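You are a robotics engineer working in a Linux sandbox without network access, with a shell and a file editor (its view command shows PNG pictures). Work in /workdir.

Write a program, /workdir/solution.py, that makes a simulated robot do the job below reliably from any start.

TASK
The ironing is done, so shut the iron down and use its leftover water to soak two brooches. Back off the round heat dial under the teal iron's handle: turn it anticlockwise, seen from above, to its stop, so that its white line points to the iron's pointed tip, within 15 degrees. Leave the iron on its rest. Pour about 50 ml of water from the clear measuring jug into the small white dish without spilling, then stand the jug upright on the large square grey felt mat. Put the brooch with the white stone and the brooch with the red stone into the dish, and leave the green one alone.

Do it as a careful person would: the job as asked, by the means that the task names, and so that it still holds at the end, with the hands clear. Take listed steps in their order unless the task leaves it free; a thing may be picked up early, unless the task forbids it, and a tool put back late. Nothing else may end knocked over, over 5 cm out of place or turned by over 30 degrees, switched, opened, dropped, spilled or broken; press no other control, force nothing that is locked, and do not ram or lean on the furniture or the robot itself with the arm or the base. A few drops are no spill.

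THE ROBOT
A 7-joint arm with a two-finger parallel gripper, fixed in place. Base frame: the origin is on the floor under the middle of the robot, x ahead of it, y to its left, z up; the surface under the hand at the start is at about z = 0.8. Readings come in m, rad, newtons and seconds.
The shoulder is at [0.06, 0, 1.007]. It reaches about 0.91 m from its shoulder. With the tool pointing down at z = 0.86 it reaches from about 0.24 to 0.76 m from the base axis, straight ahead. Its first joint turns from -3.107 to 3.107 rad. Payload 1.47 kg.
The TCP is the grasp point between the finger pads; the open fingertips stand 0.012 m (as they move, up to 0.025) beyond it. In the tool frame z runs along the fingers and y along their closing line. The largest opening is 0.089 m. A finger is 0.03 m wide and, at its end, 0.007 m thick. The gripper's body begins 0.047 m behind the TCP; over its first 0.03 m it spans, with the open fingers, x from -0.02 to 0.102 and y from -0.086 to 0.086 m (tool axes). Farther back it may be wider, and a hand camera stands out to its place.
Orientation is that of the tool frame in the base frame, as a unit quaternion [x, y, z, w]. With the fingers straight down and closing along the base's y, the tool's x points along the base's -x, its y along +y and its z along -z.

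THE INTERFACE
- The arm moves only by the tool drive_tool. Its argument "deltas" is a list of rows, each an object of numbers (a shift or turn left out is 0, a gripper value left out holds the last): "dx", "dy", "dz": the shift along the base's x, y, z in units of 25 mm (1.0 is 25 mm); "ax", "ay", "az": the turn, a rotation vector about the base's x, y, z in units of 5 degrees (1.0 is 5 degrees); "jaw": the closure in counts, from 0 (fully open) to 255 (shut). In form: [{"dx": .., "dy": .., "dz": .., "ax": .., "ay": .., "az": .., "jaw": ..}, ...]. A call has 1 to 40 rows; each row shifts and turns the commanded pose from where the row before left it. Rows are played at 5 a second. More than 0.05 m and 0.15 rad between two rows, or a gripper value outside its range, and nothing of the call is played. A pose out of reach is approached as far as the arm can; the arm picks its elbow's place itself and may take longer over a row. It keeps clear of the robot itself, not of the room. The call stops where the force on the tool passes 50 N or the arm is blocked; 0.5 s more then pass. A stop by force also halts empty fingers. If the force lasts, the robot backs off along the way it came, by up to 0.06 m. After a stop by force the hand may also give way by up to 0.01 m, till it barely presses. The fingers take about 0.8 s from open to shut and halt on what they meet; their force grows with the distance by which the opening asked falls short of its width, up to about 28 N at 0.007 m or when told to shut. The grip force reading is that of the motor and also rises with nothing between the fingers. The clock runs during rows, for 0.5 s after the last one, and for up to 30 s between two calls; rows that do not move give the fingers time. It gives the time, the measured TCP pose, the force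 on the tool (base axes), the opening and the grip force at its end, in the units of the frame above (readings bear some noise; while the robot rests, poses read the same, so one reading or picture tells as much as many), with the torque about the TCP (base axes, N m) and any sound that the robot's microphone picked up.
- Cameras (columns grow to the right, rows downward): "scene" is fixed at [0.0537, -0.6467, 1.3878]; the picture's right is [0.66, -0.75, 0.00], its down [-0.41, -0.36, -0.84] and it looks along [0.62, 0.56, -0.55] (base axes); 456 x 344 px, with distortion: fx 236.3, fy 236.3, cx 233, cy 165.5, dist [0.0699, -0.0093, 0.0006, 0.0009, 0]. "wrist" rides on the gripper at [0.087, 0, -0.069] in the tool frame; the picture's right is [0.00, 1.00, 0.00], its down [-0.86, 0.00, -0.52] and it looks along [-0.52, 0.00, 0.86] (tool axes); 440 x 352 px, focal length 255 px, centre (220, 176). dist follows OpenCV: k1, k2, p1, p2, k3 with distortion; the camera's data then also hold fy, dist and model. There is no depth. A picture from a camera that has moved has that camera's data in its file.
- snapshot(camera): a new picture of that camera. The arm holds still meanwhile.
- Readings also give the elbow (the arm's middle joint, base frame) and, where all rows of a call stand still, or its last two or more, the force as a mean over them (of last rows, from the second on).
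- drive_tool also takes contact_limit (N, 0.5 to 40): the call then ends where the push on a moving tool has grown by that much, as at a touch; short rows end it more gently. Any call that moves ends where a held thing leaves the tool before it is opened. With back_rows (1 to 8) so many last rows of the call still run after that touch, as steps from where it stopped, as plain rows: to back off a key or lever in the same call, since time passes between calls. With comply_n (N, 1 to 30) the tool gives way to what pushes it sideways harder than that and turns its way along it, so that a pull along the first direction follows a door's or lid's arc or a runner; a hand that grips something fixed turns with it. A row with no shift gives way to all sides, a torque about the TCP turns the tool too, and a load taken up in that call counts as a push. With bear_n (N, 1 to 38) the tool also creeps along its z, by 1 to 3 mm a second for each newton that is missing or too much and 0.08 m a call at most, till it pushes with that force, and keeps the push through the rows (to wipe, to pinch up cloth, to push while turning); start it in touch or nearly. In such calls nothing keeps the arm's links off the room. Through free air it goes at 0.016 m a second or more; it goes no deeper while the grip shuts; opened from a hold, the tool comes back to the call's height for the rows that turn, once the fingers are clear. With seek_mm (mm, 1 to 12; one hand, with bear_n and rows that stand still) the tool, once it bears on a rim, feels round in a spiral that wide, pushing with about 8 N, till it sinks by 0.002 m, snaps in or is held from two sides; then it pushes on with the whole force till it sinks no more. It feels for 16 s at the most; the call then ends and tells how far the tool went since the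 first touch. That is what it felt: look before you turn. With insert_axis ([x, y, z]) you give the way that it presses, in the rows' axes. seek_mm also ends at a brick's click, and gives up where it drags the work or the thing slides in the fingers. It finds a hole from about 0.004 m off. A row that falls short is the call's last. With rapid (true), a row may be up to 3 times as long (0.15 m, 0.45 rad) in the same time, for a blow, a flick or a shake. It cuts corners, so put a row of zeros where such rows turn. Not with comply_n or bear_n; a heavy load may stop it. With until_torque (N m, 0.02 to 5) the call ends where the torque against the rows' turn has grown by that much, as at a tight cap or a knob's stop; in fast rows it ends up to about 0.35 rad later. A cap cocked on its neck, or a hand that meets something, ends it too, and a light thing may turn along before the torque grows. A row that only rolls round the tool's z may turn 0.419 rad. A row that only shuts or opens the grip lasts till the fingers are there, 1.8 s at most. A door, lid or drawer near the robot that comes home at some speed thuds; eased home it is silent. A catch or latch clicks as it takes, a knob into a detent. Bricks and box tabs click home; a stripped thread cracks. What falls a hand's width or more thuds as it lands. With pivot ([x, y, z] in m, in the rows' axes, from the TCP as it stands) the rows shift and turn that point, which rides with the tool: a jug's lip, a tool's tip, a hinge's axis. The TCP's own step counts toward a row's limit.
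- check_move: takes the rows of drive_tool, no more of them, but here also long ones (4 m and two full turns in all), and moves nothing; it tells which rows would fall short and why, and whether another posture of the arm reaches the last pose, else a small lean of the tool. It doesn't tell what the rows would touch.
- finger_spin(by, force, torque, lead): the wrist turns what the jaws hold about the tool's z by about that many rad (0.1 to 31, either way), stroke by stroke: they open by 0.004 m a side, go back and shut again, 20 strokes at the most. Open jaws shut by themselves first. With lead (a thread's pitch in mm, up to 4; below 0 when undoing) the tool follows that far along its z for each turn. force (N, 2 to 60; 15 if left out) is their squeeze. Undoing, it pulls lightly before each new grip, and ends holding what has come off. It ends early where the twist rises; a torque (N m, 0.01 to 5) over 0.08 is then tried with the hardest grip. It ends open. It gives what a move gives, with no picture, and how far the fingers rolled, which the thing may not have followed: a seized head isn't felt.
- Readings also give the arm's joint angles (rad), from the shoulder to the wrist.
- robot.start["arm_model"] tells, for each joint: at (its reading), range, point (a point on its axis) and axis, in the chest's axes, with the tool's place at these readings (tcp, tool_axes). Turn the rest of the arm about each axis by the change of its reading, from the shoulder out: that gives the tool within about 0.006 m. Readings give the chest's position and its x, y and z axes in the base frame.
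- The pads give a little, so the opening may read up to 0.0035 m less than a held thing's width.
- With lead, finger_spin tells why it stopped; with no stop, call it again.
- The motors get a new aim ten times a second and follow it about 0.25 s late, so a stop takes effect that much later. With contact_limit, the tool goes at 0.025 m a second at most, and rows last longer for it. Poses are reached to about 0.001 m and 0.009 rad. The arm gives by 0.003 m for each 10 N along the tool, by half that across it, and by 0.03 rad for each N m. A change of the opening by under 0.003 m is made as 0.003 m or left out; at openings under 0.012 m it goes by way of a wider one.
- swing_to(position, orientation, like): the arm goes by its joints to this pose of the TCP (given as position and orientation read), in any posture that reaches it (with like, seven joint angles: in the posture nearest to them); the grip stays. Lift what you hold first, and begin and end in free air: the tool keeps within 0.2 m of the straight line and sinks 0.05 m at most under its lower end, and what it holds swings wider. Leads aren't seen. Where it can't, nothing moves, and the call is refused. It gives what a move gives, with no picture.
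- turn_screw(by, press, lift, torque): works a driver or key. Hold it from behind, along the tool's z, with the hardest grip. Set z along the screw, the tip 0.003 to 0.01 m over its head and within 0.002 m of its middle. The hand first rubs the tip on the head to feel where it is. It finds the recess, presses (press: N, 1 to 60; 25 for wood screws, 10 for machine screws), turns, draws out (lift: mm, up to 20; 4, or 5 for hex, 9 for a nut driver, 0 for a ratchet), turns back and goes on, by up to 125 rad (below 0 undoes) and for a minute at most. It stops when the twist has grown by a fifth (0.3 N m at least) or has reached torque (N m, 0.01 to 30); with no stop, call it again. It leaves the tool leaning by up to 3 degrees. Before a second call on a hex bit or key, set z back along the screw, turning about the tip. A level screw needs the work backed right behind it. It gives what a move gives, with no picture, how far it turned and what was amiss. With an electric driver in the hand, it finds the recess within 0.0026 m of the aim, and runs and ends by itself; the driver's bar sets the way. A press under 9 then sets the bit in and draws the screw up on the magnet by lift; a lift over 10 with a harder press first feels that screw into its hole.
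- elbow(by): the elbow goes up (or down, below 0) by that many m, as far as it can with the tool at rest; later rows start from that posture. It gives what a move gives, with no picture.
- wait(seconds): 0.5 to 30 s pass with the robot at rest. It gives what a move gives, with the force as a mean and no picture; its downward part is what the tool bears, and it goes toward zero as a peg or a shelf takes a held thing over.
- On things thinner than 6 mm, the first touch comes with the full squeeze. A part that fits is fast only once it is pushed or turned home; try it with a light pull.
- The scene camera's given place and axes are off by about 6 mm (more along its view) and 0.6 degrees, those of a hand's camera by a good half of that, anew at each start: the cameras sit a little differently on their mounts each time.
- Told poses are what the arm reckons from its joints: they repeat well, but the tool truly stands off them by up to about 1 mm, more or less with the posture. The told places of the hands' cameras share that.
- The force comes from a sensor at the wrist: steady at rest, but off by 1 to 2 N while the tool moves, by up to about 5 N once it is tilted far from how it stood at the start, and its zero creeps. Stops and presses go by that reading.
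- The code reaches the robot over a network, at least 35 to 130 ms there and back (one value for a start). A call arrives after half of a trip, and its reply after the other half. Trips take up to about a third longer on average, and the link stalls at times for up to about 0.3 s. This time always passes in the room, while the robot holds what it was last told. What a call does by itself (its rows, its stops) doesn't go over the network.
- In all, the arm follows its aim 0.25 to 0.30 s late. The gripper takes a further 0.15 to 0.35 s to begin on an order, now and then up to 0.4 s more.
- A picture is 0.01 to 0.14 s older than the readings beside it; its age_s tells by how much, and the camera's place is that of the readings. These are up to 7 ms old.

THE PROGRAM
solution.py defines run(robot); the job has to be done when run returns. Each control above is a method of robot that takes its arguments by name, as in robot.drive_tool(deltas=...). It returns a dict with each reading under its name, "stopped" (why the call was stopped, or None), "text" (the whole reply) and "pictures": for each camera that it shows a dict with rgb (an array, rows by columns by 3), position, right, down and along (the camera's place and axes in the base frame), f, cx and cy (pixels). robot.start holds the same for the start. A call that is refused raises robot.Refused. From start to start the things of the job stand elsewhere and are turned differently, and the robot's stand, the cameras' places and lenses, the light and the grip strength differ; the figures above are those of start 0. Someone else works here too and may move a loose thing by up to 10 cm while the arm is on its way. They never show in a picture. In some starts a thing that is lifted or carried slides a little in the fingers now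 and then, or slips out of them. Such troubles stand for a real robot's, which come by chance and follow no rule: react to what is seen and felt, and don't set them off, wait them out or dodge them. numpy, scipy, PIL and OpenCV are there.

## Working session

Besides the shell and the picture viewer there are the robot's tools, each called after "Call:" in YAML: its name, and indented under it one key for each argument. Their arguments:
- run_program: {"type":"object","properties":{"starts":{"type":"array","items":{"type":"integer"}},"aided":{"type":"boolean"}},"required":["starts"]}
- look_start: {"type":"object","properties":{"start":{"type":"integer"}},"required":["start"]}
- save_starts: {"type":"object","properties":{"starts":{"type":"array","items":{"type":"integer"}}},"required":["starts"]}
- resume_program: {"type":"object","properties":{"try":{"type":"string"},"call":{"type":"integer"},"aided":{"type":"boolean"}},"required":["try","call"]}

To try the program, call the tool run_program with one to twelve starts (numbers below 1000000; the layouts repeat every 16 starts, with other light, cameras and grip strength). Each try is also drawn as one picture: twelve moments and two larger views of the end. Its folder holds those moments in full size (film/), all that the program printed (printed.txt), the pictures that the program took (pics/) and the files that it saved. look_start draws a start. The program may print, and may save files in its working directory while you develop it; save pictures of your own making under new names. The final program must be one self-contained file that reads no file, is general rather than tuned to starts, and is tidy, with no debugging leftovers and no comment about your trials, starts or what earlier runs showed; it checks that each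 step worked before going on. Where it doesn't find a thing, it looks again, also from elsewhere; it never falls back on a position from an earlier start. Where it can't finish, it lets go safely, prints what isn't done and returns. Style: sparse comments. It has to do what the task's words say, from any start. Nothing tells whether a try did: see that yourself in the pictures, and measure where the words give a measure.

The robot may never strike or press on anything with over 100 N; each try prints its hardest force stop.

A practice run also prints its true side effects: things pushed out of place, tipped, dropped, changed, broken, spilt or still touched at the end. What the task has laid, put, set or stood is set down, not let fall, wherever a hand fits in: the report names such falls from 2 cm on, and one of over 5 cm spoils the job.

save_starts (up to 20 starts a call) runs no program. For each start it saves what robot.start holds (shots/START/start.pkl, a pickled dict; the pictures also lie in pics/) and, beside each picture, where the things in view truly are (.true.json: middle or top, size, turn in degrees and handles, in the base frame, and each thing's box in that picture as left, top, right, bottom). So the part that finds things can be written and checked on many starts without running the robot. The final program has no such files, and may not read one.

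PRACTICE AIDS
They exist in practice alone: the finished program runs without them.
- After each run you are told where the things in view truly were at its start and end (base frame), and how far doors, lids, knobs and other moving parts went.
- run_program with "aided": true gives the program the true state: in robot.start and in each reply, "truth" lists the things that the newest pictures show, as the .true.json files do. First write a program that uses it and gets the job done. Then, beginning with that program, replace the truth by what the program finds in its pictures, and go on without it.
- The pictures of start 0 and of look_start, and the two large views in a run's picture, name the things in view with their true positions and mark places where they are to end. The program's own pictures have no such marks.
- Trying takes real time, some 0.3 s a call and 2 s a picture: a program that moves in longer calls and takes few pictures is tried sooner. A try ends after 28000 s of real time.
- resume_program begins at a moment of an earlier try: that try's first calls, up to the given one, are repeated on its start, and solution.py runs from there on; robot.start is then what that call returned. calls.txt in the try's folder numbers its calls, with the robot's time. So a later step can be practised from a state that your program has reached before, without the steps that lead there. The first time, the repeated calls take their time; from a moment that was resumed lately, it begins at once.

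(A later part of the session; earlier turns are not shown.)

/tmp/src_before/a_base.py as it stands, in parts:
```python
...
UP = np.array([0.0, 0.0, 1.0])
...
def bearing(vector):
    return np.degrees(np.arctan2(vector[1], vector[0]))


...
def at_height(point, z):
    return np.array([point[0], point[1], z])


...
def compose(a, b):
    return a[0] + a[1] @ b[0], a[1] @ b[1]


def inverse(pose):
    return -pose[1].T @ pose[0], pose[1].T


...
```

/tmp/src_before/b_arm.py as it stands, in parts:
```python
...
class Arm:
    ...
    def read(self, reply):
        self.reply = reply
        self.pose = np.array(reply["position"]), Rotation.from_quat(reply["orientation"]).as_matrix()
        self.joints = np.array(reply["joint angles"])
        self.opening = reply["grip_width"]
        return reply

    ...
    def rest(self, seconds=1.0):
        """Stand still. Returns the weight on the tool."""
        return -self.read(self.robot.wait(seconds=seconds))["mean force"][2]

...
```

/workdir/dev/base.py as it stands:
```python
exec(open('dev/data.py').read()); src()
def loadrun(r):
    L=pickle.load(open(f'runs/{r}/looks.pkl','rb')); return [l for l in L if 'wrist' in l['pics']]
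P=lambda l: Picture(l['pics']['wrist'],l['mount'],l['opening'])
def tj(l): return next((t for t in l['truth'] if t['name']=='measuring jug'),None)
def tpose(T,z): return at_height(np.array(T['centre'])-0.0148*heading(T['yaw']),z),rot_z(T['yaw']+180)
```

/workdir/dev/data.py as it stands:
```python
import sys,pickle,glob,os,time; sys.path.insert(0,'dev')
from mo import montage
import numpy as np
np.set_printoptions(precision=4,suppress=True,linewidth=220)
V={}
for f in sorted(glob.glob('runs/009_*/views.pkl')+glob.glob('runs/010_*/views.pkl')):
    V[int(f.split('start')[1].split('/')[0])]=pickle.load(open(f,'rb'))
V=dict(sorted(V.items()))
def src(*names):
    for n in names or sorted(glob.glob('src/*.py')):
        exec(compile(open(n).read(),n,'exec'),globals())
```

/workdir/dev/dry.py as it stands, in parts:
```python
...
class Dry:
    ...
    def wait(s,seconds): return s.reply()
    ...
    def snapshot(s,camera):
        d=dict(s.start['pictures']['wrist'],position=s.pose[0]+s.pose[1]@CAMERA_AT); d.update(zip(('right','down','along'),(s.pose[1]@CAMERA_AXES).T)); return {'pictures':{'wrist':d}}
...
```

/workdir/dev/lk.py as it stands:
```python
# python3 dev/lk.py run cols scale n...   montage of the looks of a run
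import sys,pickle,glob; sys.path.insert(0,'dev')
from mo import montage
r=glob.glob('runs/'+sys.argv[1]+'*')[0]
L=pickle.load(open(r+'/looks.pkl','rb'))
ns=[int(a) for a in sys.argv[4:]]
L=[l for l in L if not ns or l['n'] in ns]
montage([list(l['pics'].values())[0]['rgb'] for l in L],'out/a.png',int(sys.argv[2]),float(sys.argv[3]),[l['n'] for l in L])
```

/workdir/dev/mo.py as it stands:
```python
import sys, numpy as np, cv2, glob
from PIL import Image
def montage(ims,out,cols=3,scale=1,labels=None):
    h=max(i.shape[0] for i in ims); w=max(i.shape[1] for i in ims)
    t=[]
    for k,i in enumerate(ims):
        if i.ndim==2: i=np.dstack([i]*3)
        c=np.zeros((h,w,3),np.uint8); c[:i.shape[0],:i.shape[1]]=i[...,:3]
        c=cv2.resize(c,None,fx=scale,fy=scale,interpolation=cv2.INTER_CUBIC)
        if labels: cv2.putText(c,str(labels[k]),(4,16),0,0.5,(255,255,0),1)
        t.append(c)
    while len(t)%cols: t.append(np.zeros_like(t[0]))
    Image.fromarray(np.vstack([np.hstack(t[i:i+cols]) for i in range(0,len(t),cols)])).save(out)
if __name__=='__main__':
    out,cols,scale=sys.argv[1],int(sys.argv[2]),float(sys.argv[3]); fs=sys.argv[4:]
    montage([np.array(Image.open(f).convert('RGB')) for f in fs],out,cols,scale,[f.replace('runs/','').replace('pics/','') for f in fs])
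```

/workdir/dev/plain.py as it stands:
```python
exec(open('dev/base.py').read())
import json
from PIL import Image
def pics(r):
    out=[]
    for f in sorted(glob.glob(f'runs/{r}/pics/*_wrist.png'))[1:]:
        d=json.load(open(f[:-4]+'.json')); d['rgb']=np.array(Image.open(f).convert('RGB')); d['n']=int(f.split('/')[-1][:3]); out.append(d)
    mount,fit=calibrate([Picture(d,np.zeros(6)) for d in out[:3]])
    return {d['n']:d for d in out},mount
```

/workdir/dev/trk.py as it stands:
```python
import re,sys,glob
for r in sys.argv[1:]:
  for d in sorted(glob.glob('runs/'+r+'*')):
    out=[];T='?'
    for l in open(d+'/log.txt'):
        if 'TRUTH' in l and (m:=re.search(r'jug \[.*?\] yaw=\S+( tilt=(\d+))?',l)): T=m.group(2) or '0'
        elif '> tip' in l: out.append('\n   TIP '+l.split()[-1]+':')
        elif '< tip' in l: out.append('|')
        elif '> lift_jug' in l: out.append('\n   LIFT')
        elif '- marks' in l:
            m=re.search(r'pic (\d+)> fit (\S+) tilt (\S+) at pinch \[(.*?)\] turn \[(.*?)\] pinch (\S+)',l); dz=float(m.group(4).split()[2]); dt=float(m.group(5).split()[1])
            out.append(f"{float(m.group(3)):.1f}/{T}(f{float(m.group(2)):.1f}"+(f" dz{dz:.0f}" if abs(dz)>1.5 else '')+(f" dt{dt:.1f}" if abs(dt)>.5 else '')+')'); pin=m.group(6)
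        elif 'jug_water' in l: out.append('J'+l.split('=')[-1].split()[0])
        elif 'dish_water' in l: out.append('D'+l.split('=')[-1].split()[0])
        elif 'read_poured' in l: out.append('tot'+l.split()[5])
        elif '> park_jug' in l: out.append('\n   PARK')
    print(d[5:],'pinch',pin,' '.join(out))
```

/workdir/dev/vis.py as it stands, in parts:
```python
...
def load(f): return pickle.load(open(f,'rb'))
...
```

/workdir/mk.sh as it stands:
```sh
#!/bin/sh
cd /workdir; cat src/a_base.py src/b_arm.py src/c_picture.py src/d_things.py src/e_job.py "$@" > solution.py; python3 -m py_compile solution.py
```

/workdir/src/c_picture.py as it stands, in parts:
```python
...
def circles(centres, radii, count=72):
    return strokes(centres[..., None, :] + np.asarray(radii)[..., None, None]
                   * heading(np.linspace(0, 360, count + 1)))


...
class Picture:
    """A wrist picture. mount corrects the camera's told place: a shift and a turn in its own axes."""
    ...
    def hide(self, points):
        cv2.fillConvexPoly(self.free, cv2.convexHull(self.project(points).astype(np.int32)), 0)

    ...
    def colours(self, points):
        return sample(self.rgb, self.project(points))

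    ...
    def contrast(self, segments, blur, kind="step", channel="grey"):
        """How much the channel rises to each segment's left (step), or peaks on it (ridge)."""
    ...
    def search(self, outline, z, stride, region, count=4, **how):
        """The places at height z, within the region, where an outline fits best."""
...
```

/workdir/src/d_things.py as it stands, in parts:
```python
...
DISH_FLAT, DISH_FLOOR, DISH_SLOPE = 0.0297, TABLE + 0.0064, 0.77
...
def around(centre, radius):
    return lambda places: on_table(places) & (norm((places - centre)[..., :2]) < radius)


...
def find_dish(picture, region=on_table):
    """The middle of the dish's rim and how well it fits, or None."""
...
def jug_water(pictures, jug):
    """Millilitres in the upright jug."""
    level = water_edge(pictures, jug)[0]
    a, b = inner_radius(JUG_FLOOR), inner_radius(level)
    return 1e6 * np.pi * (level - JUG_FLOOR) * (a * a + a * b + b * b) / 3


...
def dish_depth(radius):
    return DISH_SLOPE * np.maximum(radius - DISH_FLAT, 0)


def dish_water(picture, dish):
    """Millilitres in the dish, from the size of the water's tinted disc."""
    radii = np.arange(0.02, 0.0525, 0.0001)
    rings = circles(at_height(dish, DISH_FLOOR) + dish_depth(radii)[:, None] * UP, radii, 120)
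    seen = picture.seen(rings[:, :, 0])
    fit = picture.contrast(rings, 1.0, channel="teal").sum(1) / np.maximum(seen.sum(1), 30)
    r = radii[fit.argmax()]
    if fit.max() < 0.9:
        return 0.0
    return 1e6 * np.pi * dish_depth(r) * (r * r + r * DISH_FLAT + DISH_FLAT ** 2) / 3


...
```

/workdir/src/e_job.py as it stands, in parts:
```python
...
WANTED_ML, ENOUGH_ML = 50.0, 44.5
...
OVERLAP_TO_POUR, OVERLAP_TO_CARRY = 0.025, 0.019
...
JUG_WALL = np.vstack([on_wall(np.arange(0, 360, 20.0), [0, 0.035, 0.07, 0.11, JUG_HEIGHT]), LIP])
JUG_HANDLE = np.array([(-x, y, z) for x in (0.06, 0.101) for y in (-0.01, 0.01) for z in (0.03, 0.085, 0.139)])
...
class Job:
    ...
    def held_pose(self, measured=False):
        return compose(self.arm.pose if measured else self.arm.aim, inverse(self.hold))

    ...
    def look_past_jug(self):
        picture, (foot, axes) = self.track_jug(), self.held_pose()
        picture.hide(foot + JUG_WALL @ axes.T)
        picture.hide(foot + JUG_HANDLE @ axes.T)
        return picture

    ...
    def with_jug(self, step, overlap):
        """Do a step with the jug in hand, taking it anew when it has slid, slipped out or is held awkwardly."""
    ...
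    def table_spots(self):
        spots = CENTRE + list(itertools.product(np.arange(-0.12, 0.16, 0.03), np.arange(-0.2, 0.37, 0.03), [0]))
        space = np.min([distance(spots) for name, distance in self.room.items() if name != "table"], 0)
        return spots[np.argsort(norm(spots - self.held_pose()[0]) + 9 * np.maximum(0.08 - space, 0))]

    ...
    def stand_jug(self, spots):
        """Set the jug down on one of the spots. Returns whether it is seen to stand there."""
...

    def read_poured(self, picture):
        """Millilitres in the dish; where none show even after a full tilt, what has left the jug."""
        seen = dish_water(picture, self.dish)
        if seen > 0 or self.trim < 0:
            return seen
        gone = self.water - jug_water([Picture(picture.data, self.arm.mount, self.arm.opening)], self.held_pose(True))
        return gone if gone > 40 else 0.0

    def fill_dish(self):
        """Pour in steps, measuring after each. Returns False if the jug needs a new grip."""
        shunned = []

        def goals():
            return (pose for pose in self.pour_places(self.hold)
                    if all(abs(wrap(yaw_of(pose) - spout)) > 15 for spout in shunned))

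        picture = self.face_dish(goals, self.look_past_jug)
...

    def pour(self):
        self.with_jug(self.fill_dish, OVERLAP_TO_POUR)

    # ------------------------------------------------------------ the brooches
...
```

```bash
cd /workdir && python3 dev/trk.py 030 018_start54 019_start70 020_start86 | cut -c1-260; grep -h "marks" runs/0{18,19,20,30}*/log.txt | awk '{print $(NF-2)}' | sort -n | uniq -c | awk '{printf "%s:%s ",$2,$1}'
```

```text
030_start118 pinch 101 J364 0.0/0(f0.8) -0.0/0(f1.0) 
   LIFT -1.7/1(f0.7 dt-1.9) J347.3 1.6/2(f0.9 dt1.6) 
   TIP 58.2: 51.6/52(f0.8) 57.4/58(f1.0 dt0.6) 57.1/58(f0.9 dt-1.0) 57.2/59(f0.9 dz2 dt-0.6) 57.6/60(f0.9 dt-0.5) 58.0/61(f0.9) 56.9/61(f0.8 dt-1.1) 56.9/61(f0.8) | 1.5/4(f0.9 dz-2 dt1.6) D83.34 tot85> 
   PARK -0.1/2(f0.8)
030_start215 pinch -147 J349 -0.0/0(f0.9) -0.0/0(f1.2) 
   LIFT 0.8/1(f0.8 dz-4 dt0.7) J329 0.2/1(f0.9 dz-7) 
   TIP 58.12: 52.3/52(f0.8 dz-2) 56.6/56(f0.9) 57.1/57(f0.9 dt-0.7) 58.0/57(f0.9) 58.0/57(f0.9) 58.0/57(f0.9) | 0.5/1(f0.8 dz-10 dt0.6) D0 tot86> 
   TIP 58.82: 52.7/52(f0.8 dz3) 56.9/56(f0.9) 58.5/58(f0.8) 59.2/59(f0.8) 59.2/59(f0.9) 59.2/59(f0.9) | -0.0/2(f0.8 dz-2) D27.08 tot103> 
   TIP 60.05: 54.4/53(f0.8 dz2) 58.3/57(f0.8) 59.7/59(f0.9) 59.7/59(f0.9) 60.4/60(f0.9) 60.2/60(f0.9) 60.2/60(f0.9) | -0.8/2(f0.5 dz-6 dt-1.1) D0 J294.4 tot122> 
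   PARK 1.0/2(f0.8 dz-2 dt1.0)
030_start218 pinch -142 J317.4 -0.0/0(f1.1) -0.0/0(f1.4) 
   LIFT 1.6/2(f1.2 dt1.4) J302.6 -0.0/0(f1.0) 
   TIP 60.38: 54.3/54(f1.5) 59.1/59(f1.6) 59.7/59(f1.5) 60.5/60(f1.5) 60.5/60(f1.6) 60.5/60(f1.6) | -2.2/3(f0.9 dt-2.3) D33.64 tot80> 
   TIP 60.99: 55.8/55(f1.5 dz-2 dt0.8) 58.9/59(f1.5 dt-0.8) 60.4/60(f1.6) 61.2/61(f1.6) 61.1/61(f1.6) 61.1/61(f1.6) | 0.7/0(f0.7 dt0.7) D53.34 tot95> 
   PARK -0.0/1(f1.7 dz-4)
030_start233 pinch 144 J284.6 0.0/0(f2.0) -0.0/0(f1.9) 
   LIFT 0.7/1(f1.7) J278.1 1.6/4(f1.1 dz-3 dt1.7) 
   TIP 61.29: 55.4/55(f1.7) 59.7/59(f1.7) 60.9/61(f1.7) 61.1/61(f1.8) 61.0/61(f1.8) 61.0/61(f1.8) | 0.1/0(f1.0) D27.08 tot81> 
   TIP 61.95: 55.8/56(f1.8) 60.9/61(f1.8) 61.8/61(f1.7) 61.7/61(f1.7) 61.7/61(f1.7) | 1.4/3(f1.0 dz-5 dt1.5) D40.77 tot94> 
   TIP 61.94: 55.8/55(f1.9 dz-3) 60.3/60(f2.0) 61.2/61(f2.0 dz-5 dt-1.0) 61.3/61(f1.9) 61.8/62(f1.9) 61.8/62(f2.0) 61.8/62(f2.0) | 0.5/1(f1.2) D42.99 tot111> -0.0/1(f1.7) J248.9 0.0/0(f1.4) 0.0/0(f2.5) 
   LIFT 0.9/2(f2.7 dz-2 dt0.7) 0.1/0(f2.3) D42.99 tot142> 
   TIP 61.94: 53.6/53(f2.4 dz-4 dt-2.5) 60.0/60(f2.6) 61.7/62(f2.6) 61.8/62(f2.6) 61.8/62(f2.6) 61.8/62(f2.6) | -0.5/1(f2.3 dt-0.6) D51.38 tot157> 
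   PARK 1.8/3(f2.5 dz-7 dt1.8)
030_start236 pinch -141 J305.9 0.0/0(f1.4) 0.0/0(f1.8) 
   LIFT 1.1/1(f1.6 dt0.8) J284.6 0.0/0(f1.4) 
   TIP 60.86: 54.8/55(f1.5) 59.3/59(f1.5) 60.6/60(f1.4) 60.7/60(f1.4) 60.8/60(f1.4) | -0.5/0(f1.3 dt-0.6) D30.1 tot80> 
   TIP 61.49: 56.2/56(f1.5 dt0.6) 59.9/60(f1.4) 61.2/61(f1.4) 61.1/61(f1.5) 62.0/62(f1.5) 62.0/62(f1.4) 62.0/62(f1.4) | 0.2/0(f1.1) D52.84 tot99> 
   PARK 0.3/0(f1.9)
030_start252 pinch -139 J291.1 0.0/0(f0.9) -0.0/0(f1.3) 
   LIFT 1.3/2(f0.9 dt1.1) J266.7 0.2/1(f0.9) 
   TIP 61.65: 55.0/55(f1.1 dz2 dt-0.6) 60.2/61(f1.1) 61.4/62(f1.2) 61.4/62(f1.2) 61.4/62(f1.1) | -0.1/1(f0.9) D33.64 tot80> 
   TIP 61.93: 55.9/56(f1.2) 61.0/61(f1.1) 61.6/62(f1.2) 61.5/62(f1.2) 62.1/63(f1.2) 62.1/63(f1.2) 62.1/63(f1.2) | 0.2/1(f0.8) D49.93 tot99> 
   PARK 0.0/1(f1.5)
030_start255 pinch -140 J350.6 -0.0/0(f2.0) -0.0/0(f2.2) 
   LIFT 1.0/2(f2.0 dz-4 dt0.7) J344 0.2/0(f1.6) 
   TIP 58.36: 52.3/52(f1.2) 56.8/57(f1.2) 58.2/58(f1.1) 58.2/58(f1.2) 58.2/58(f1.2) | -0.2/0(f1.5) D21.06 tot78> 
   TIP 59.25: 53.5/53(f1.2) 57.7/58(f1.1) 58.7/59(f1.1) 59.1/59(f1.1) 59.2/59(f1.1) 59.2/59(f1.1) | -0.2/0(f1.2) D46.17 tot93> 
   PARK 0.1/0(f1.4)
030_start27 pinch -142 J397.7 0.0/0(f1.3) 0.0/0(f1.0) 
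   LIFT 0.3/0(f0.6 dt0.5) J390.9 0.1/0(f0.8) 
   TIP 56.19: 50.4/50(f0.7) 54.4/54(f0.7) 55.9/56(f0.6) 56.0/56(f0.6) 56.0/56(f0.6) | 0.1/0(f0.7) D16.5 tot82> 
   TIP 57.26: 51.4/51(f0.6) 55.9/56(f0.7) 57.2/57(f0.6) 57.1/57(f0.7) 57.2/57(f0.7) | 0.5/0(f0.6) D34.45 tot95> 
   TIP 57.58: 51.7/51(f0.6) 55.8/51(f0.6) 57.5/57(f0.6) 57.5/57(f0.7) 57.7/57(f0.6) | 0.5/0(f0.6) D50.41 tot108> 
   PARK 0.7/0(f1.0)
030_start284 pinch -141 J375.8 0.0/0(f1.2) 0.0/0(f1.6) 
   LIFT 0.9/1(f1.4 dz-2 dt0.9) J369 0.0/1(f1.7) 
   TIP 56.88: 50.9/51(f1.1) 55.1/55(f1.1) 56.5/56(f1.1) 57.0/57(f1.1) 57.0/57(f1.1) 57.0/57(f1.1) | -0.8/57(f1.4 dz3 dt-0.8) D30.48 tot82> 
   TIP 57.66: 52.7/52(f1.1 dz-2 dt1.0) 56.3/56(f1.1) 57.2/57(f1.1) 57.5/57(f1.1) 57.5/57(f1.1) 57.4/57(f1.1) | -0.6/1(f1.3 dz2 dt-1.0) D36.09 tot99> 
   TIP 57.78: 52.8/52(f1.2 dt1.0) 56.2/56(f1.1) 57.4/57(f1.1) 57.8/57(f1.1) 57.7/57(f1.1) 57.8/57(f1.1) | -1.1/1(f1.3 dz3 dt-1.0) D48.5 tot116> 
   PARK 1.6/2(f1.7 dz-2 dt1.6)
030_start286 pinch 143 J294.4 0.0/0(f1.0) 0.0/0(f1.6) 
   LIFT 0.9/1(f1.9 dt1.2) J284.6 -0.1/0(f1.6) 
   TIP 60.79: 54.6/55(f1.3) 59.4/59(f1.4) 60.8/61(f1.4) 60.7/61(f1.4) 60.7/61(f1.4) | 0.4/1(f1.6 dz-4) D21.74 tot79> 
   TIP 61.84: 56.0/56(f1.4) 60.0/60(f1.4) 61.7/62(f1.3) 61.7/62(f1.4) 61.6/62(f1.4) | -1.5/2(f1.7 dt-1.4) D41.21 tot92> 
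   TIP 61.82: 55.6/55(f1.4) 60.4/60(f1.4) 61.4/61(f1.3) 61.7/61(f1.4) 61.7/61(f1.3) 61.7/61(f1.3) | 0.1/0(f1.7) D47.56 tot107> 
   PARK 0.1/0(f2.7)
030_start289 pinch 142 J404.5 -0.0/0(f2.0) -0.0/0(f2.6) 
   LIFT -0.2/0(f3.0) J430 0.1/0(f2.8) 
   TIP 55.59: 50.9/51(f2.6 dz-5 dt1.4) 54.0/54(f2.6) 55.5/56(f2.7) 55.5/56(f2.7) 55.5/56(f2.7) | 1.4/2(f2.6 dz-5 dt1.4) D16.5 tot80> 
   TIP 56.74: 50.4/50(f2.6) 55.4/55(f2.6) 56.7/57(f2.6) 56.6/57(f2.6) 56.6/57(f2.6) | 0.0/0(f2.8) D35.68 tot93> 
   TIP 56.99: 51.1/51(f2.6) 55.4/55(f2.6) 56.6/57(f2.6) 57.0/57(f2.6) 56.9/57(f2.6) 56.9/57(f2.6) | -0.3/1(f2.7 dz-5) D51.38 tot108> 
   PARK 0.1/0(f2.6)
030_start45 pinch -146 J355.6 -0.0/0(f1.8) 0.0/0(f2.0) 
   LIFT 0.9/1(f1.4 dt0.8) J347.3 0.1/1(f1.7 dz-4) 
   TIP 57.81: 51.7/52(f1.6) 56.3/56(f1.5) 57.8/58(f1.6) 57.8/58(f1.5) 57.8/58(f1.6) | -0.2/0(f1.6) D27.45 tot79> 
   TIP 58.58: 52.7/53(f1.5 dz-3) 57.2/57(f1.5) 58.2/58(f1.6) 58.9/59(f1.6) 58.9/59(f1.5) 58.9/59(f1.6) | -0.2/1(f1.5) D49.93 tot94> 
   PARK -0.3/1(f1.4)
018_start54 pinch 142 J317.4 0.0/0(f0.7) -0.0/0(f1.2) 
   LIFT 0.4/1(f1.1 dt0.6) J312.5 0.2/0(f1.4) 
   TIP 59.74: 52.9/53(f1.1 dt-0.8) 59.0/58(f1.1 dt0.8) 59.3/59(f1.1) 59.5/59(f1.1) 59.3/59(f1.1) 59.2/59(f1.1) | 1.1/0(f1.3 dt0.9) D30.48 J274.8 tot83> 0.0/1(f1.6) -0.0/0(f0.9) J284.6 0.0/0(f1.4) 0.0/0(f2.3) 
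   LIFT 1.1/2(f2.3 dt0.9) 0.2/0(f1.3) D30.48 J291.1 tot125> 
   TIP 59.62: 53.0/53(f1.1 dz-4 dt-0.6) 57.7/57(f1.1) 59.5/59(f1.2) 59.4/59(f1.1) 59.3/59(f1.2) | 0.1/0(f1.4) D35.68 J283 tot138> 
   TIP 59.76: 53.6/54(f1.1) 58.2/58(f1.2) 59.8/60(f1.2) 59.7/60(f1.1) 59.7/60(f1.2) | -0.2/0(f1.3) D45.25 J274.8 tot151> 
   PARK 0.1/0(f2.5) -0.0/0(f1.3)
019_start70 pinch 144 J312.5 -0.0/0(f0.9) -0.0/0(f1.8) 
   LIFT 0.2/0(f1.6) J310.8 4.0/4(f1.6 dz-13 dt4.0) 
   TIP 59.89: 53.6/53(f1.5) 57.9/58(f1.4 dt-0.5) 59.8/59(f1.6) 60.0/59(f1.5) 60.0/59(f1.5) | 1.1/3(f1.4 dz-2 dt1.1) D20.38 J273.2 tot79> 
   TIP 61.33: 54.0/52(f1.1 dz-5 dt-1.1) 60.1/58(f1.3) 60.6/59(f1.3) 60.6/59(f1.4 dt-0.6) 60.9/60(f1.3) 61.2/60(f1.3) 61.0/60(f1.3) 60.8/60(f1.3) | -1.0/4(f1.0 dz2 dt-0.9) D32.44 J253.7 tot98> 1.2/2(f1.6 dt1.1) -0.0/0(f0.9) J284.6 0.0/0(f1.8) -0.0/0(f2.7) 
   LIFT 1.1/2(f3.0 dt0.9) -0.1/0(f2.3) D33.24 J284.6 tot130> 
   TIP 61.21: 55.4/55(f2.3) 59.4/59(f2.3) 61.1/61(f2.3) 61.1/61(f2.3) 61.1/61(f2.2) | 0.0/0(f2.3) D53.34 J261.8 tot143> 
   PARK 0.3/0(f3.5 dz-2) 0.0/0(f1.9)
020_start86 pinch 104 J345.6 0.0/0(f1.0) -0.0/0(f1.4) 
   LIFT 2.4/3(f0.9 dz-4 dt2.4) J339 1.6/1(f1.5 dt1.3) 
   TIP 58.28: 51.7/51(f0.9 dz-3) 54.8/56(f1.1 dt-2.1) 57.4/58(f0.9 dt0.6) 58.9/59(f1.0 dt0.8) 59.0/59(f0.9) 58.9/59(f1.0) | 0.1/0(f1.4) D40.77 tot83> 
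   TIP 59.1: 53.1/53(f1.1) 58.4/58(f1.1 dt0.5) 58.1/58(f1.0 dt-0.8) 59.6/59(f0.9 dt0.8) 59.6/59(f0.9) 59.5/59(f1.0) | -0.1/1(f1.4) D50.89 tot98> 
   PARK 0.1/1(f1.4) 0.0/0(f0.7)
-154:2 -153:15 -152:23 -151:21 -150:14 -149:1 -147:4 -146:40 -144:16 -143:5 -142:43 -141:58 -140:166 -139:47 -138:17 -130:3 99:3 100:4 101:5 102:3 103:13 104:12 105:26 106:2 138:41 139:109 140:138 141:51 142:64 143:16 144:18 145:31 146:6 149:15 150:24 151:6 
```

```bash
cd /workdir && for d in runs/0{18,19,20,30}*; do s=${d##*start}; echo -n "L$((s%16)) $s: "; grep -h "jug_stands" $d/log.txt | head -1 | grep -o "(\[.*" | cut -c1-80; done | sort -V | awk '!a[$1]++'
```

```text
L0 48: ([-0.0441  0.037   0.122 ], R(x>50,z[ 0.04 -0.03 -1.  ])) = True [0.1s]
L1 49: ([-0.0443  0.0372  0.1272], R(x>49,z[-0.07 -0.17 -0.98])) = True [0.1s]
L2 50: ([-0.0441  0.037   0.122 ], R(x>50,z[ 0.04 -0.03 -1.  ])) = True [0.1s]
L3 51: ([-0.0441 -0.037   0.122 ], R(x>-50,z[ 0.04  0.03 -1.  ])) = True [0.1s]
L4 52: ([-0.0441  0.037   0.122 ], R(x>50,z[ 0.04 -0.03 -1.  ])) = True [0.2s]
L5 53: ([-0.0441  0.037   0.122 ], R(x>50,z[ 0.04 -0.03 -1.  ])) = True [0.2s]
L6 54: ([-0.015   0.0559  0.1272], R(x>14,z[-0.15 -0.09 -0.98])) = True [0.3s]
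L7 55: ([-0.0441 -0.037   0.122 ], R(x>-50,z[ 0.04  0.03 -1.  ])) = True [0.1s]
L8 56: ([-0.0499  0.0288  0.122 ], R(x>60,z[ 0.05 -0.03 -1.  ])) = True [0.1s]
L9 57: ([-0.0504 -0.0291  0.1323], R(x>-59,z[-0.13  0.32 -0.94])) = True [0.1s]
L10 58: ([-0.0441 -0.037   0.122 ], R(x>-50,z[ 0.04  0.03 -1.  ])) = True [0.1s]
L11 27: ([-0.0443 -0.0372  0.1272], R(x>-49,z[-0.07  0.17 -0.98])) = True [0.1s]
L12 76: ([-0.0441 -0.037   0.122 ], R(x>-50,z[ 0.04  0.03 -1.  ])) = True [0.1s]
L13 45: ([-0.0441 -0.037   0.122 ], R(x>-50,z[ 0.04  0.03 -1.  ])) = True [0.1s]
L14 78: ([-0.0441  0.037   0.122 ], R(x>50,z[ 0.04 -0.03 -1.  ])) = True [0.1s]
L15 79: ([-0.0441 -0.037   0.122 ], R(x>-50,z[ 0.04  0.03 -1.  ])) = True [0.1s]
```

```bash
cd /workdir && OMP_NUM_THREADS=1 python3 dev/verify.py 030 | cut -c1-200 && cp out/a.png out/b.png; grep -n "read_poured\|dish_water" runs/030_start215/log.txt | cut -c1-120; N=$(grep -o "read_poured <pic [0-9]*" runs/030_start215/log.txt | awk '{print $3}' | tr '\n' ' '); python3 dev/lk.py 030_start215 3 1.3 $N
```

```text
118 [160 calls 291.8 s] 87:0/0.0 109:83/0.0 139:84/2.3 145:95/1.3 158:0/2.7 175:0/2.4 calls 160 time 291.8 poured [83]
215 [184 calls 337.7 s] 91:0/0.0 111:0/0.0 131:27/0.0 152:0/0.0 194:49/2.7 200:66/1.2 213:66/1.9 219:71/2.5 calls 184 time 337.7 poured [0, 27, 55]
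218 [158 calls 308.7 s] 86:0/0.0 104:35/0.0 122:53/0.0 167:52/2.4 173:69/1.2 186:70/2.7 192:75/2.5 calls 158 time 308.7 poured [34, 53]
233 [205 calls 393.6 s] 87:0/0.0 105:27/0.0 120:41/0.0 139:43/0.0 144:44/0.0 154:44/0.0 162:43/0.0 165:43/0.0 170:43/0.0 174:43/0.0 190:51/0.0 218:50/2.3 224:68/1.2 237:69/2.6 242:74/2.5 calls 205 tim
236 [161 calls 297.5 s] 84:0/0.0 102:32/0.0 124:53/0.0 152:51/2.3 158:68/1.2 186:69/2.7 192:74/2.5 calls 161 time 297.5 poured [30, 53]
252 [148 calls 280.3 s] 85:0/0.0 103:34/0.0 125:50/0.0 154:0/2.4 159:66/1.2 173:66/2.7 179:72/2.5 calls 148 time 280.3 poured [34, 50]
255 [143 calls 275.0 s] 85:0/0.0 101:21/0.0 118:46/0.0 150:45/2.3 155:62/1.2 169:63/2.6 174:43/2.3 calls 143 time 275.0 poured [21, 46]
27 [158 calls 314.2 s] 90:0/0.0 106:16/1.0 122:34/0.0 137:50/0.0 167:49/2.6 173:66/1.2 186:67/2.9 192:73/2.4 calls 158 time 314.2 poured [16, 34, 50]
284 [181 calls 347.6 s] 86:0/0.0 106:30/0.0 126:35/0.0 145:48/0.0 176:45/2.1 182:62/1.1 209:62/2.6 214:42/1.3 216:68/2.2 calls 181 time 347.6 poured [30, 36, 49]
286 [171 calls 334.2 s] 87:0/0.0 103:22/0.0 119:41/0.0 136:48/0.0 180:45/2.3 185:63/1.2 199:63/2.8 206:70/2.5 calls 171 time 334.2 poured [22, 41, 48]
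289 [158 calls 314.9 s] 87:95/0.0 103:16/1.0 118:36/0.0 135:51/0.0 166:50/2.4 171:68/1.2 184:69/2.8 190:75/2.5 calls 158 time 314.9 poured [16, 36, 51]
45 [140 calls 274.3 s] 87:0/0.0 102:27/0.0 120:50/0.0 147:47/2.5 152:65/1.2 166:65/2.9 171:71/2.5 calls 140 time 274.3 poured [27, 50]
137: 86   171   - dish_water <pic 86> [0.2586 0.1098 0.824 ] = 0 [0.0s]
138: 86   171   - read_poured <pic 86> = 0 [0.0s]
164:103   201   - dish_water <pic 103> [0.2587 0.1102 0.824 ] = 27.08 [0.0s]
165:103   201   - read_poured <pic 103> = 27.08 [0.0s]
193:122   232   - dish_water <pic 122> [0.2582 0.1112 0.824 ] = 0 [0.0s]
195:122   232   - read_poured <pic 122> = 54.56 [0.0s]
```

View /workdir/out/b.png

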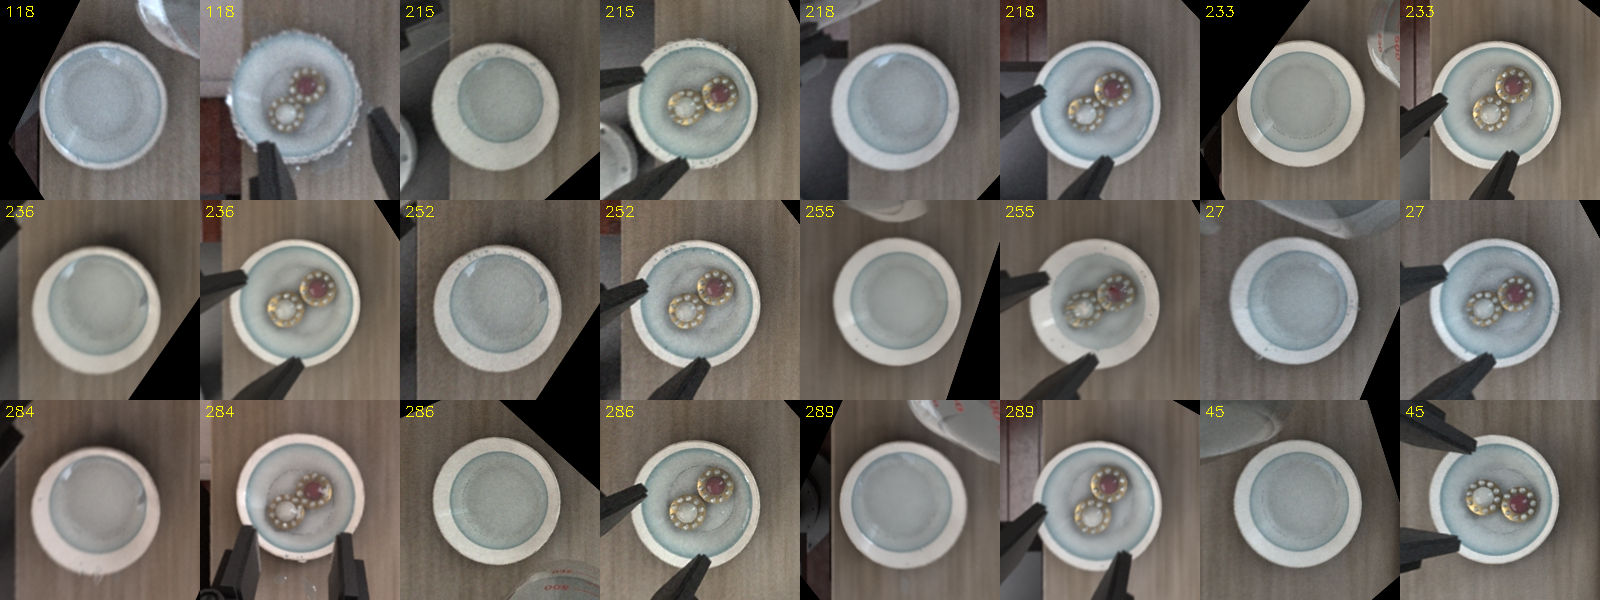

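View /workdir/out/a.png

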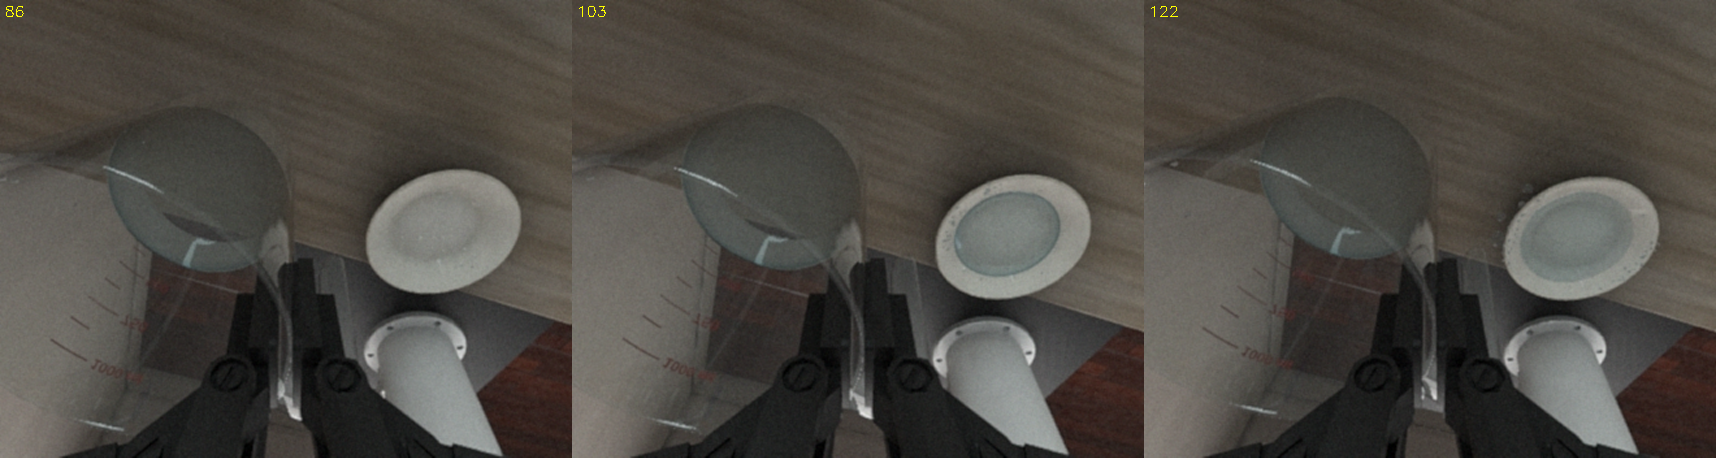

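```bash
cd /workdir && cat > dev/wet.py <<'E'
exec(open('dev/base.py').read())
import re
rows=[]
for d in sorted(glob.glob('runs/0*/log.txt')):
    r=d.split('/')[1]
    if int(r[:3])<16: continue
    t=open(d).read()
    try: L={l['n']:l for l in loadrun(r)}
    except Exception: continue
    first=re.search(r'< face_dish = <pic (\d+)>',t)
    ns=[(int(first.group(1)),-1)] if first else []
    ns+=[(int(a),float(b)) for a,b in re.findall(r'dish_water <pic (\d+)> .*? = (\S+)',t)]
    for n,v in ns:
        l=L[n]; p=P(l)
        if l['hold'] is None: continue
        foot,axes=compose(l['aim'],inverse(l['hold']))
        p.hide(foot+JUG_WALL@axes.T); p.hide(foot+JUG_HANDLE@axes.T)
        f=find_dish(p,around(l['dish'],.16))
        if f is None: continue
        rows.append((r,n,v,l['pics']['wrist'],l['mount'],p.free>0,f[0]))
pickle.dump(rows,open('out/wet.pkl','wb')); print(len(rows))
E
python3 dev/wet.py; cat > /tmp/w.py <<'E'
exec(open('dev/base.py').read())
rows=pickle.load(open('out/wet.pkl','rb'))
out=[]
for r,n,v,data,mount,free,dish in rows:
    p=Picture(data,mount); p.free=np.float32(free)
    radii = np.arange(0.02, 0.0525, 0.0001)
    rings = circles(at_height(dish, DISH_FLOOR) + dish_depth(radii)[:, None] * UP, radii, 120)
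    seen = p.seen(rings[:, :, 0])
    fit = p.contrast(rings, 1.0, channel="teal").sum(1) / np.maximum(seen.sum(1), 30)
    def tint(rs):
        pts=circles(at_height(dish, DISH_FLOOR) + dish_depth(rs)[:, None] * UP, rs, 60)[:,:,0].reshape(-1,3)
        c=p.colours(pts)[p.seen(pts)]
        return np.median(c@[-1,.5,.5]/(c.mean(1)+10))
    b=tint(np.arange(.005,.026,.002))-tint(np.arange(.049,.0521,.001))
    out.append((v,fit.max(),radii[fit.argmax()],b,fit[radii<0.05].max(),r,n))
E_=[o for o in out if o[0]<0]; W=[o for o in out if o[0]>0]; Z=[o for o in out if o[0]==0]
f=lambda o:f"{o[5][4:]}:{o[6]} v{o[0]:.0f} fit{o[1]:.2f} r{o[2]:.4f} b{o[3]:.3f} f50 {o[4]:.2f}"
print('empty',len(E_),'b',np.percentile([o[3] for o in E_],[0,10,50,90,100]),'fit',np.percentile([o[1] for o in E_],[0,10,50,90,100]),'f50',np.percentile([o[4] for o in E_],[0,10,50,90,100]))
print('wet',len(W),'b',np.percentile([o[3] for o in W],[0,10,50,90,100]),'fit',np.percentile([o[1] for o in W],[0,10,50,90,100]))
for name,S in (('E hi b',sorted(E_,key=lambda o:-o[3])[:4]),('E hi fit',sorted(E_,key=lambda o:-o[1])[:4]),('W lo b',sorted(W,key=lambda o:o[3])[:6]),('W lo fit',sorted(W,key=lambda o:o[1])[:6]),('Z',Z)):
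    print(name); [print('  ',f(o)) for o in S]
E
python3 /tmp/w.py
```

```text
235
empty 70 b [-0.0021  0.0002  0.0046  0.0092  0.0167] fit [0.215  0.3526 0.5387 0.8197 1.0215] f50 [0.032  0.0636 0.0954 0.1682 0.2637]
wet 161 b [-0.0036  0.0474  0.0526  0.0596  0.0657] fit [1.0397 1.2719 1.6034 2.1058 2.2024]
E hi b
   start56:66 v-1 fit0.43 r0.0524 b0.017 f50 0.19
   start11:74 v-1 fit0.58 r0.0524 b0.012 f50 0.24
   start236:65 v-1 fit0.88 r0.0524 b0.011 f50 0.26
   start33:67 v-1 fit0.54 r0.0524 b0.010 f50 0.07
E hi fit
   start73:66 v-1 fit1.02 r0.0524 b0.004 f50 0.13
   start289:67 v-1 fit0.92 r0.0524 b-0.000 f50 0.09
   start22:74 v-1 fit0.90 r0.0524 b0.005 f50 0.19
   start236:65 v-1 fit0.88 r0.0524 b0.011 f50 0.26
W lo b
   start22:91 v83 fit2.06 r0.0506 b-0.004 f50 1.86
   start118:85 v83 fit1.22 r0.0506 b0.002 f50 1.11
   start46:97 v46 fit1.80 r0.0437 b0.043 f50 1.80
   start46:84 v39 fit1.72 r0.0421 b0.043 f50 1.72
   start77:111 v24 fit1.77 r0.0383 b0.045 f50 1.77
   start29:92 v50 fit1.24 r0.0445 b0.045 f50 1.24
W lo fit
   start252:99 v50 fit1.04 r0.0445 b0.051 f50 1.04
   start252:80 v34 fit1.06 r0.0408 b0.048 f50 1.06
   start58:80 v23 fit1.10 r0.0380 b0.059 f50 1.10
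   start85:86 v27 fit1.13 r0.0390 b0.050 f50 1.13
   start85:99 v45 fit1.13 r0.0434 b0.052 f50 1.13
   start215:103 v27 fit1.15 r0.0391 b0.050 f50 1.15
Z
   start75:80 v0 fit0.39 r0.0524 b0.018 f50 0.18
   start78:81 v0 fit0.65 r0.0524 b0.011 f50 0.14
   start215:86 v0 fit0.39 r0.0524 b0.013 f50 0.11
   start215:122 v0 fit0.67 r0.0415 b0.054 f50 0.67
```

```bash
cd /workdir && grep -n "" runs/030_start215/calls.txt | sed -n 119,126p; cat > solution.py <<'E'
def run(robot):
    for s in (1, 1, 2, 4, 8):
        robot.wait(seconds=s)
        robot.snapshot(camera="wrist")
E
cat > /tmp/w2.py <<'E'
exec(open('dev/base.py').read())
rows=pickle.load(open('out/wet.pkl','rb'))
out=[]
for r,n,v,data,mount,free,dish in rows:
    p=Picture(data,mount); p.free=np.float32(free)
    radii = np.arange(0.02, 0.05, 0.0001)
    rings = circles(at_height(dish, DISH_FLOOR) + dish_depth(radii)[:, None] * UP, radii, 120)
    seen = p.seen(rings[:, :, 0])
    fit = p.contrast(rings, 1.0, channel="teal").sum(1) / np.maximum(seen.sum(1), 30)
    if fit.max()<0.45: continue
    R=radii[fit.argmax()]
    def col(rs):
        pts=circles(at_height(dish, DISH_FLOOR) + dish_depth(rs)[:, None] * UP, rs, 60)[:,:,0].reshape(-1,3)
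        c=p.colours(pts)[p.seen(pts)]
        return np.median(c@[-1,.5,.5]/(c.mean(1)+10)),np.median(c.mean(1))
    e,i=col(R-np.array([.001,.0015,.002])),col(R-np.array([.006,.007,.008]))
    out.append((e[0]-i[0],e[1]/i[1],fit.max(),R,r,n,v))
print(np.percentile([o[0] for o in out],[0,5,10,50,90,100]),np.percentile([o[1] for o in out],[0,10,50,90,95,100]))
for o in sorted(out)[:8]: print(np.round(o[:4],4),*o[4:])
E
python3 /tmp/w2.py
```

```text
119:119 221.8 s snapshot
120:120 226.9 s drive_tool
121:121 231.5 s drive_tool
122:122 231.5 s snapshot
123:123 232.2 s check_move
124:124 238.0 s drive_tool
125:125 243.5 s drive_tool
126:126 245.1 s wait
[-0.0113  0.0117  0.0194  0.0396  0.0575  0.0664] [0.8412 0.8852 0.9286 1.0096 1.0292 1.0825]
[-0.0113  1.0825  0.6666  0.0415] 030_start215 122 0.0
[0.0042 1.0023 1.4276 0.0451] 016_start16 99 52.84
[0.0076 1.0049 1.5066 0.0442] 017_start32 97 48.5
[0.0089 0.9825 1.4347 0.0403] 016_start16 82 31.65
[0.0091 1.009  1.4959 0.041 ] 017_start32 82 34.45
[0.0092 0.9752 1.4673 0.0426] 017_start40 85 41.21
[0.0093 1.0584 1.5097 0.0442] 030_start284 116 48.5
[0.0109 1.0608 1.4692 0.04  ] 030_start284 82 30.48
```

Call:
resume_program:
  try: "030_start215"
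  call: 122
  aided: true

```text
start 215: the program ran to its end; ended at 251 s after 10 calls; force stops 0; side effects: jug is still touched; picture: runs/031_start215/film.png
truly, at the start (base frame, m): iron heat dial middle [0.665, 0.24, 0.885], turned to 170.0 degrees (shut 0.0, open 270.0); measuring jug middle [0.458, 0.443, 0.872], turned -141.0 degrees; trinket dish middle [0.257, 0.109, 0.812], turned -173.0 degrees; pressing mat top [0.717, -0.126, 0.811], turned -90.0 degrees; hijab brooch middle [0.687, 0.074, 0.817], turned -90.0 degrees; hijab brooch middle [0.517, 0.094, 0.817], turned -90.0 degrees
truly, at the end (base frame, m): iron heat dial middle [0.663, 0.241, 0.885], turned to 0.1 degrees (shut 0.0, open 270.0); measuring jug middle [0.259, 0.264, 0.887], turned -106.0 degrees; trinket dish middle [0.257, 0.11, 0.812], turned -173.0 degrees; pressing mat top [0.717, -0.126, 0.811], turned -90.0 degrees; hijab brooch middle [0.687, 0.074, 0.817], turned -90.0 degrees; hijab brooch middle [0.517, 0.094, 0.817], turned -90.0 degrees; iron rest middle [0.649, 0.24, 0.803], turned -90.0 degrees; iron middle [0.648, 0.241, 0.882], turned 0.0 degrees
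truly, parts that move: iron heat dial turns from 0 (shut) to 270 (open) degrees: 170 at the start, 0.1 to 170.6 on the way, 0.1 at the end; water spray trigger turns from 0 (shut) to 20 (open) degrees: -0 at the start, -0 to -0 on the way, -0 at the end
```

```bash
cd /workdir && ./mk.sh; cat > /tmp/m.py <<'E'
exec(open('dev/plain.py').read())
l=[l for l in loadrun('030_start215') if l['n']==122][0]
ims=[];lab=[]
for f in sorted(glob.glob('runs/031_start215/pics/*_wrist.png'))[-6:]:
    d=json.load(open(f[:-4]+'.json')); d['rgb']=np.array(Image.open(f).convert('RGB')); p=Picture(d,l['mount'],.006)
    dish=find_dish(p,around(l['dish'],.1))[0]
    radii = np.arange(0.02, 0.05, 0.0001)
    rings = circles(at_height(dish, DISH_FLOOR) + dish_depth(radii)[:, None] * UP, radii, 120)
    fit = p.contrast(rings, 1.0, channel="teal").mean(1)
    ims.append(np.clip(d['rgb'][120:250,260:410]*1.5,0,255).astype(np.uint8)); lab.append(f"{f[-13:-10]} {fit.max():.2f} {radii[fit.argmax()]:.4f} {dish_water(p,dish):.0f}")
montage(ims,'out/a.png',6,2,lab)
E
python3 /tmp/m.py
```

```text
(no output)
```

View /workdir/out/a.png

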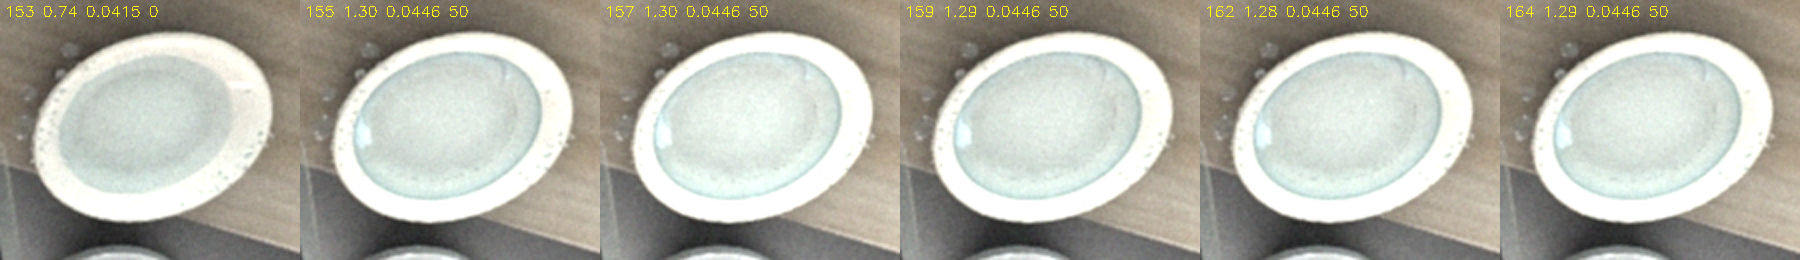

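```bash
cd /workdir && python3 - <<'E'
p='src/d_things.py'; s=open(p).read()
s=s.replace("radii = np.arange(0.02, 0.0525, 0.0001)","radii = np.arange(0.02, 0.05, 0.0001)")
s=s.replace("""    if fit.max() < 0.9:
        return 0.0""","""    if fit.max() < 0.5:
        return 0.0""")
open(p,'w').write(s)
p='src/e_job.py'; s=open(p).read()
old=s[s.index('    def read_poured'):s.index('    def fill_dish')]
new='''    def read_poured(self, picture):
        """Millilitres in the dish; where none show even after a full tilt, what has left the jug."""
        seen = dish_water(picture, self.dish)
        if seen < ENOUGH_ML:
            self.arm.rest()
            picture = self.look_past_jug()
            seen = max(seen, dish_water(picture, self.dish))  # a pale edge reads short
        if seen > 0 or self.trim < 0:
            return seen
        gone = self.water - jug_water([Picture(picture.data, self.arm.mount, self.arm.opening)], self.held_pose(True))
        return gone if gone > 40 else 0.0

'''
s=s.replace(old,new)
old='''    def pour(self):
        self.with_jug(self.fill_dish, OVERLAP_TO_POUR)
'''
new='''    def bring_near(self):
        """A pinch close to the scale spoils the view of it, and serves only to move the jug into easy reach."""
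        if abs(bearing(self.hold[0])) < 125:
            self.stand_jug(self.table_spots())
        return True

    def pour(self):
        self.with_jug(self.bring_near, OVERLAP_TO_CARRY)
        self.with_jug(self.fill_dish, OVERLAP_TO_POUR)
'''
assert old in s; s=s.replace(old,new)
open(p,'w').write(s)
E
./mk.sh dev/wrap.py; python3 dev/dry.py "[6]" 2>&1 | tail -5
```

```text
start 6
   hold 105 lean 10 cam az 47 marks seen 0.89
   hold 130 lean 3 cam az 75 marks seen 0.8
   spout 140 look [0.2723 0.4122 0.842 ] foot [0.3082 0.2516 0.842 ]
   mark 180 dish 46 jug [-0.15   -0.09   -0.0014] b [0.015, 0.015, 0.689] maxh 0.045 calls 162 rows 1045 5s
```

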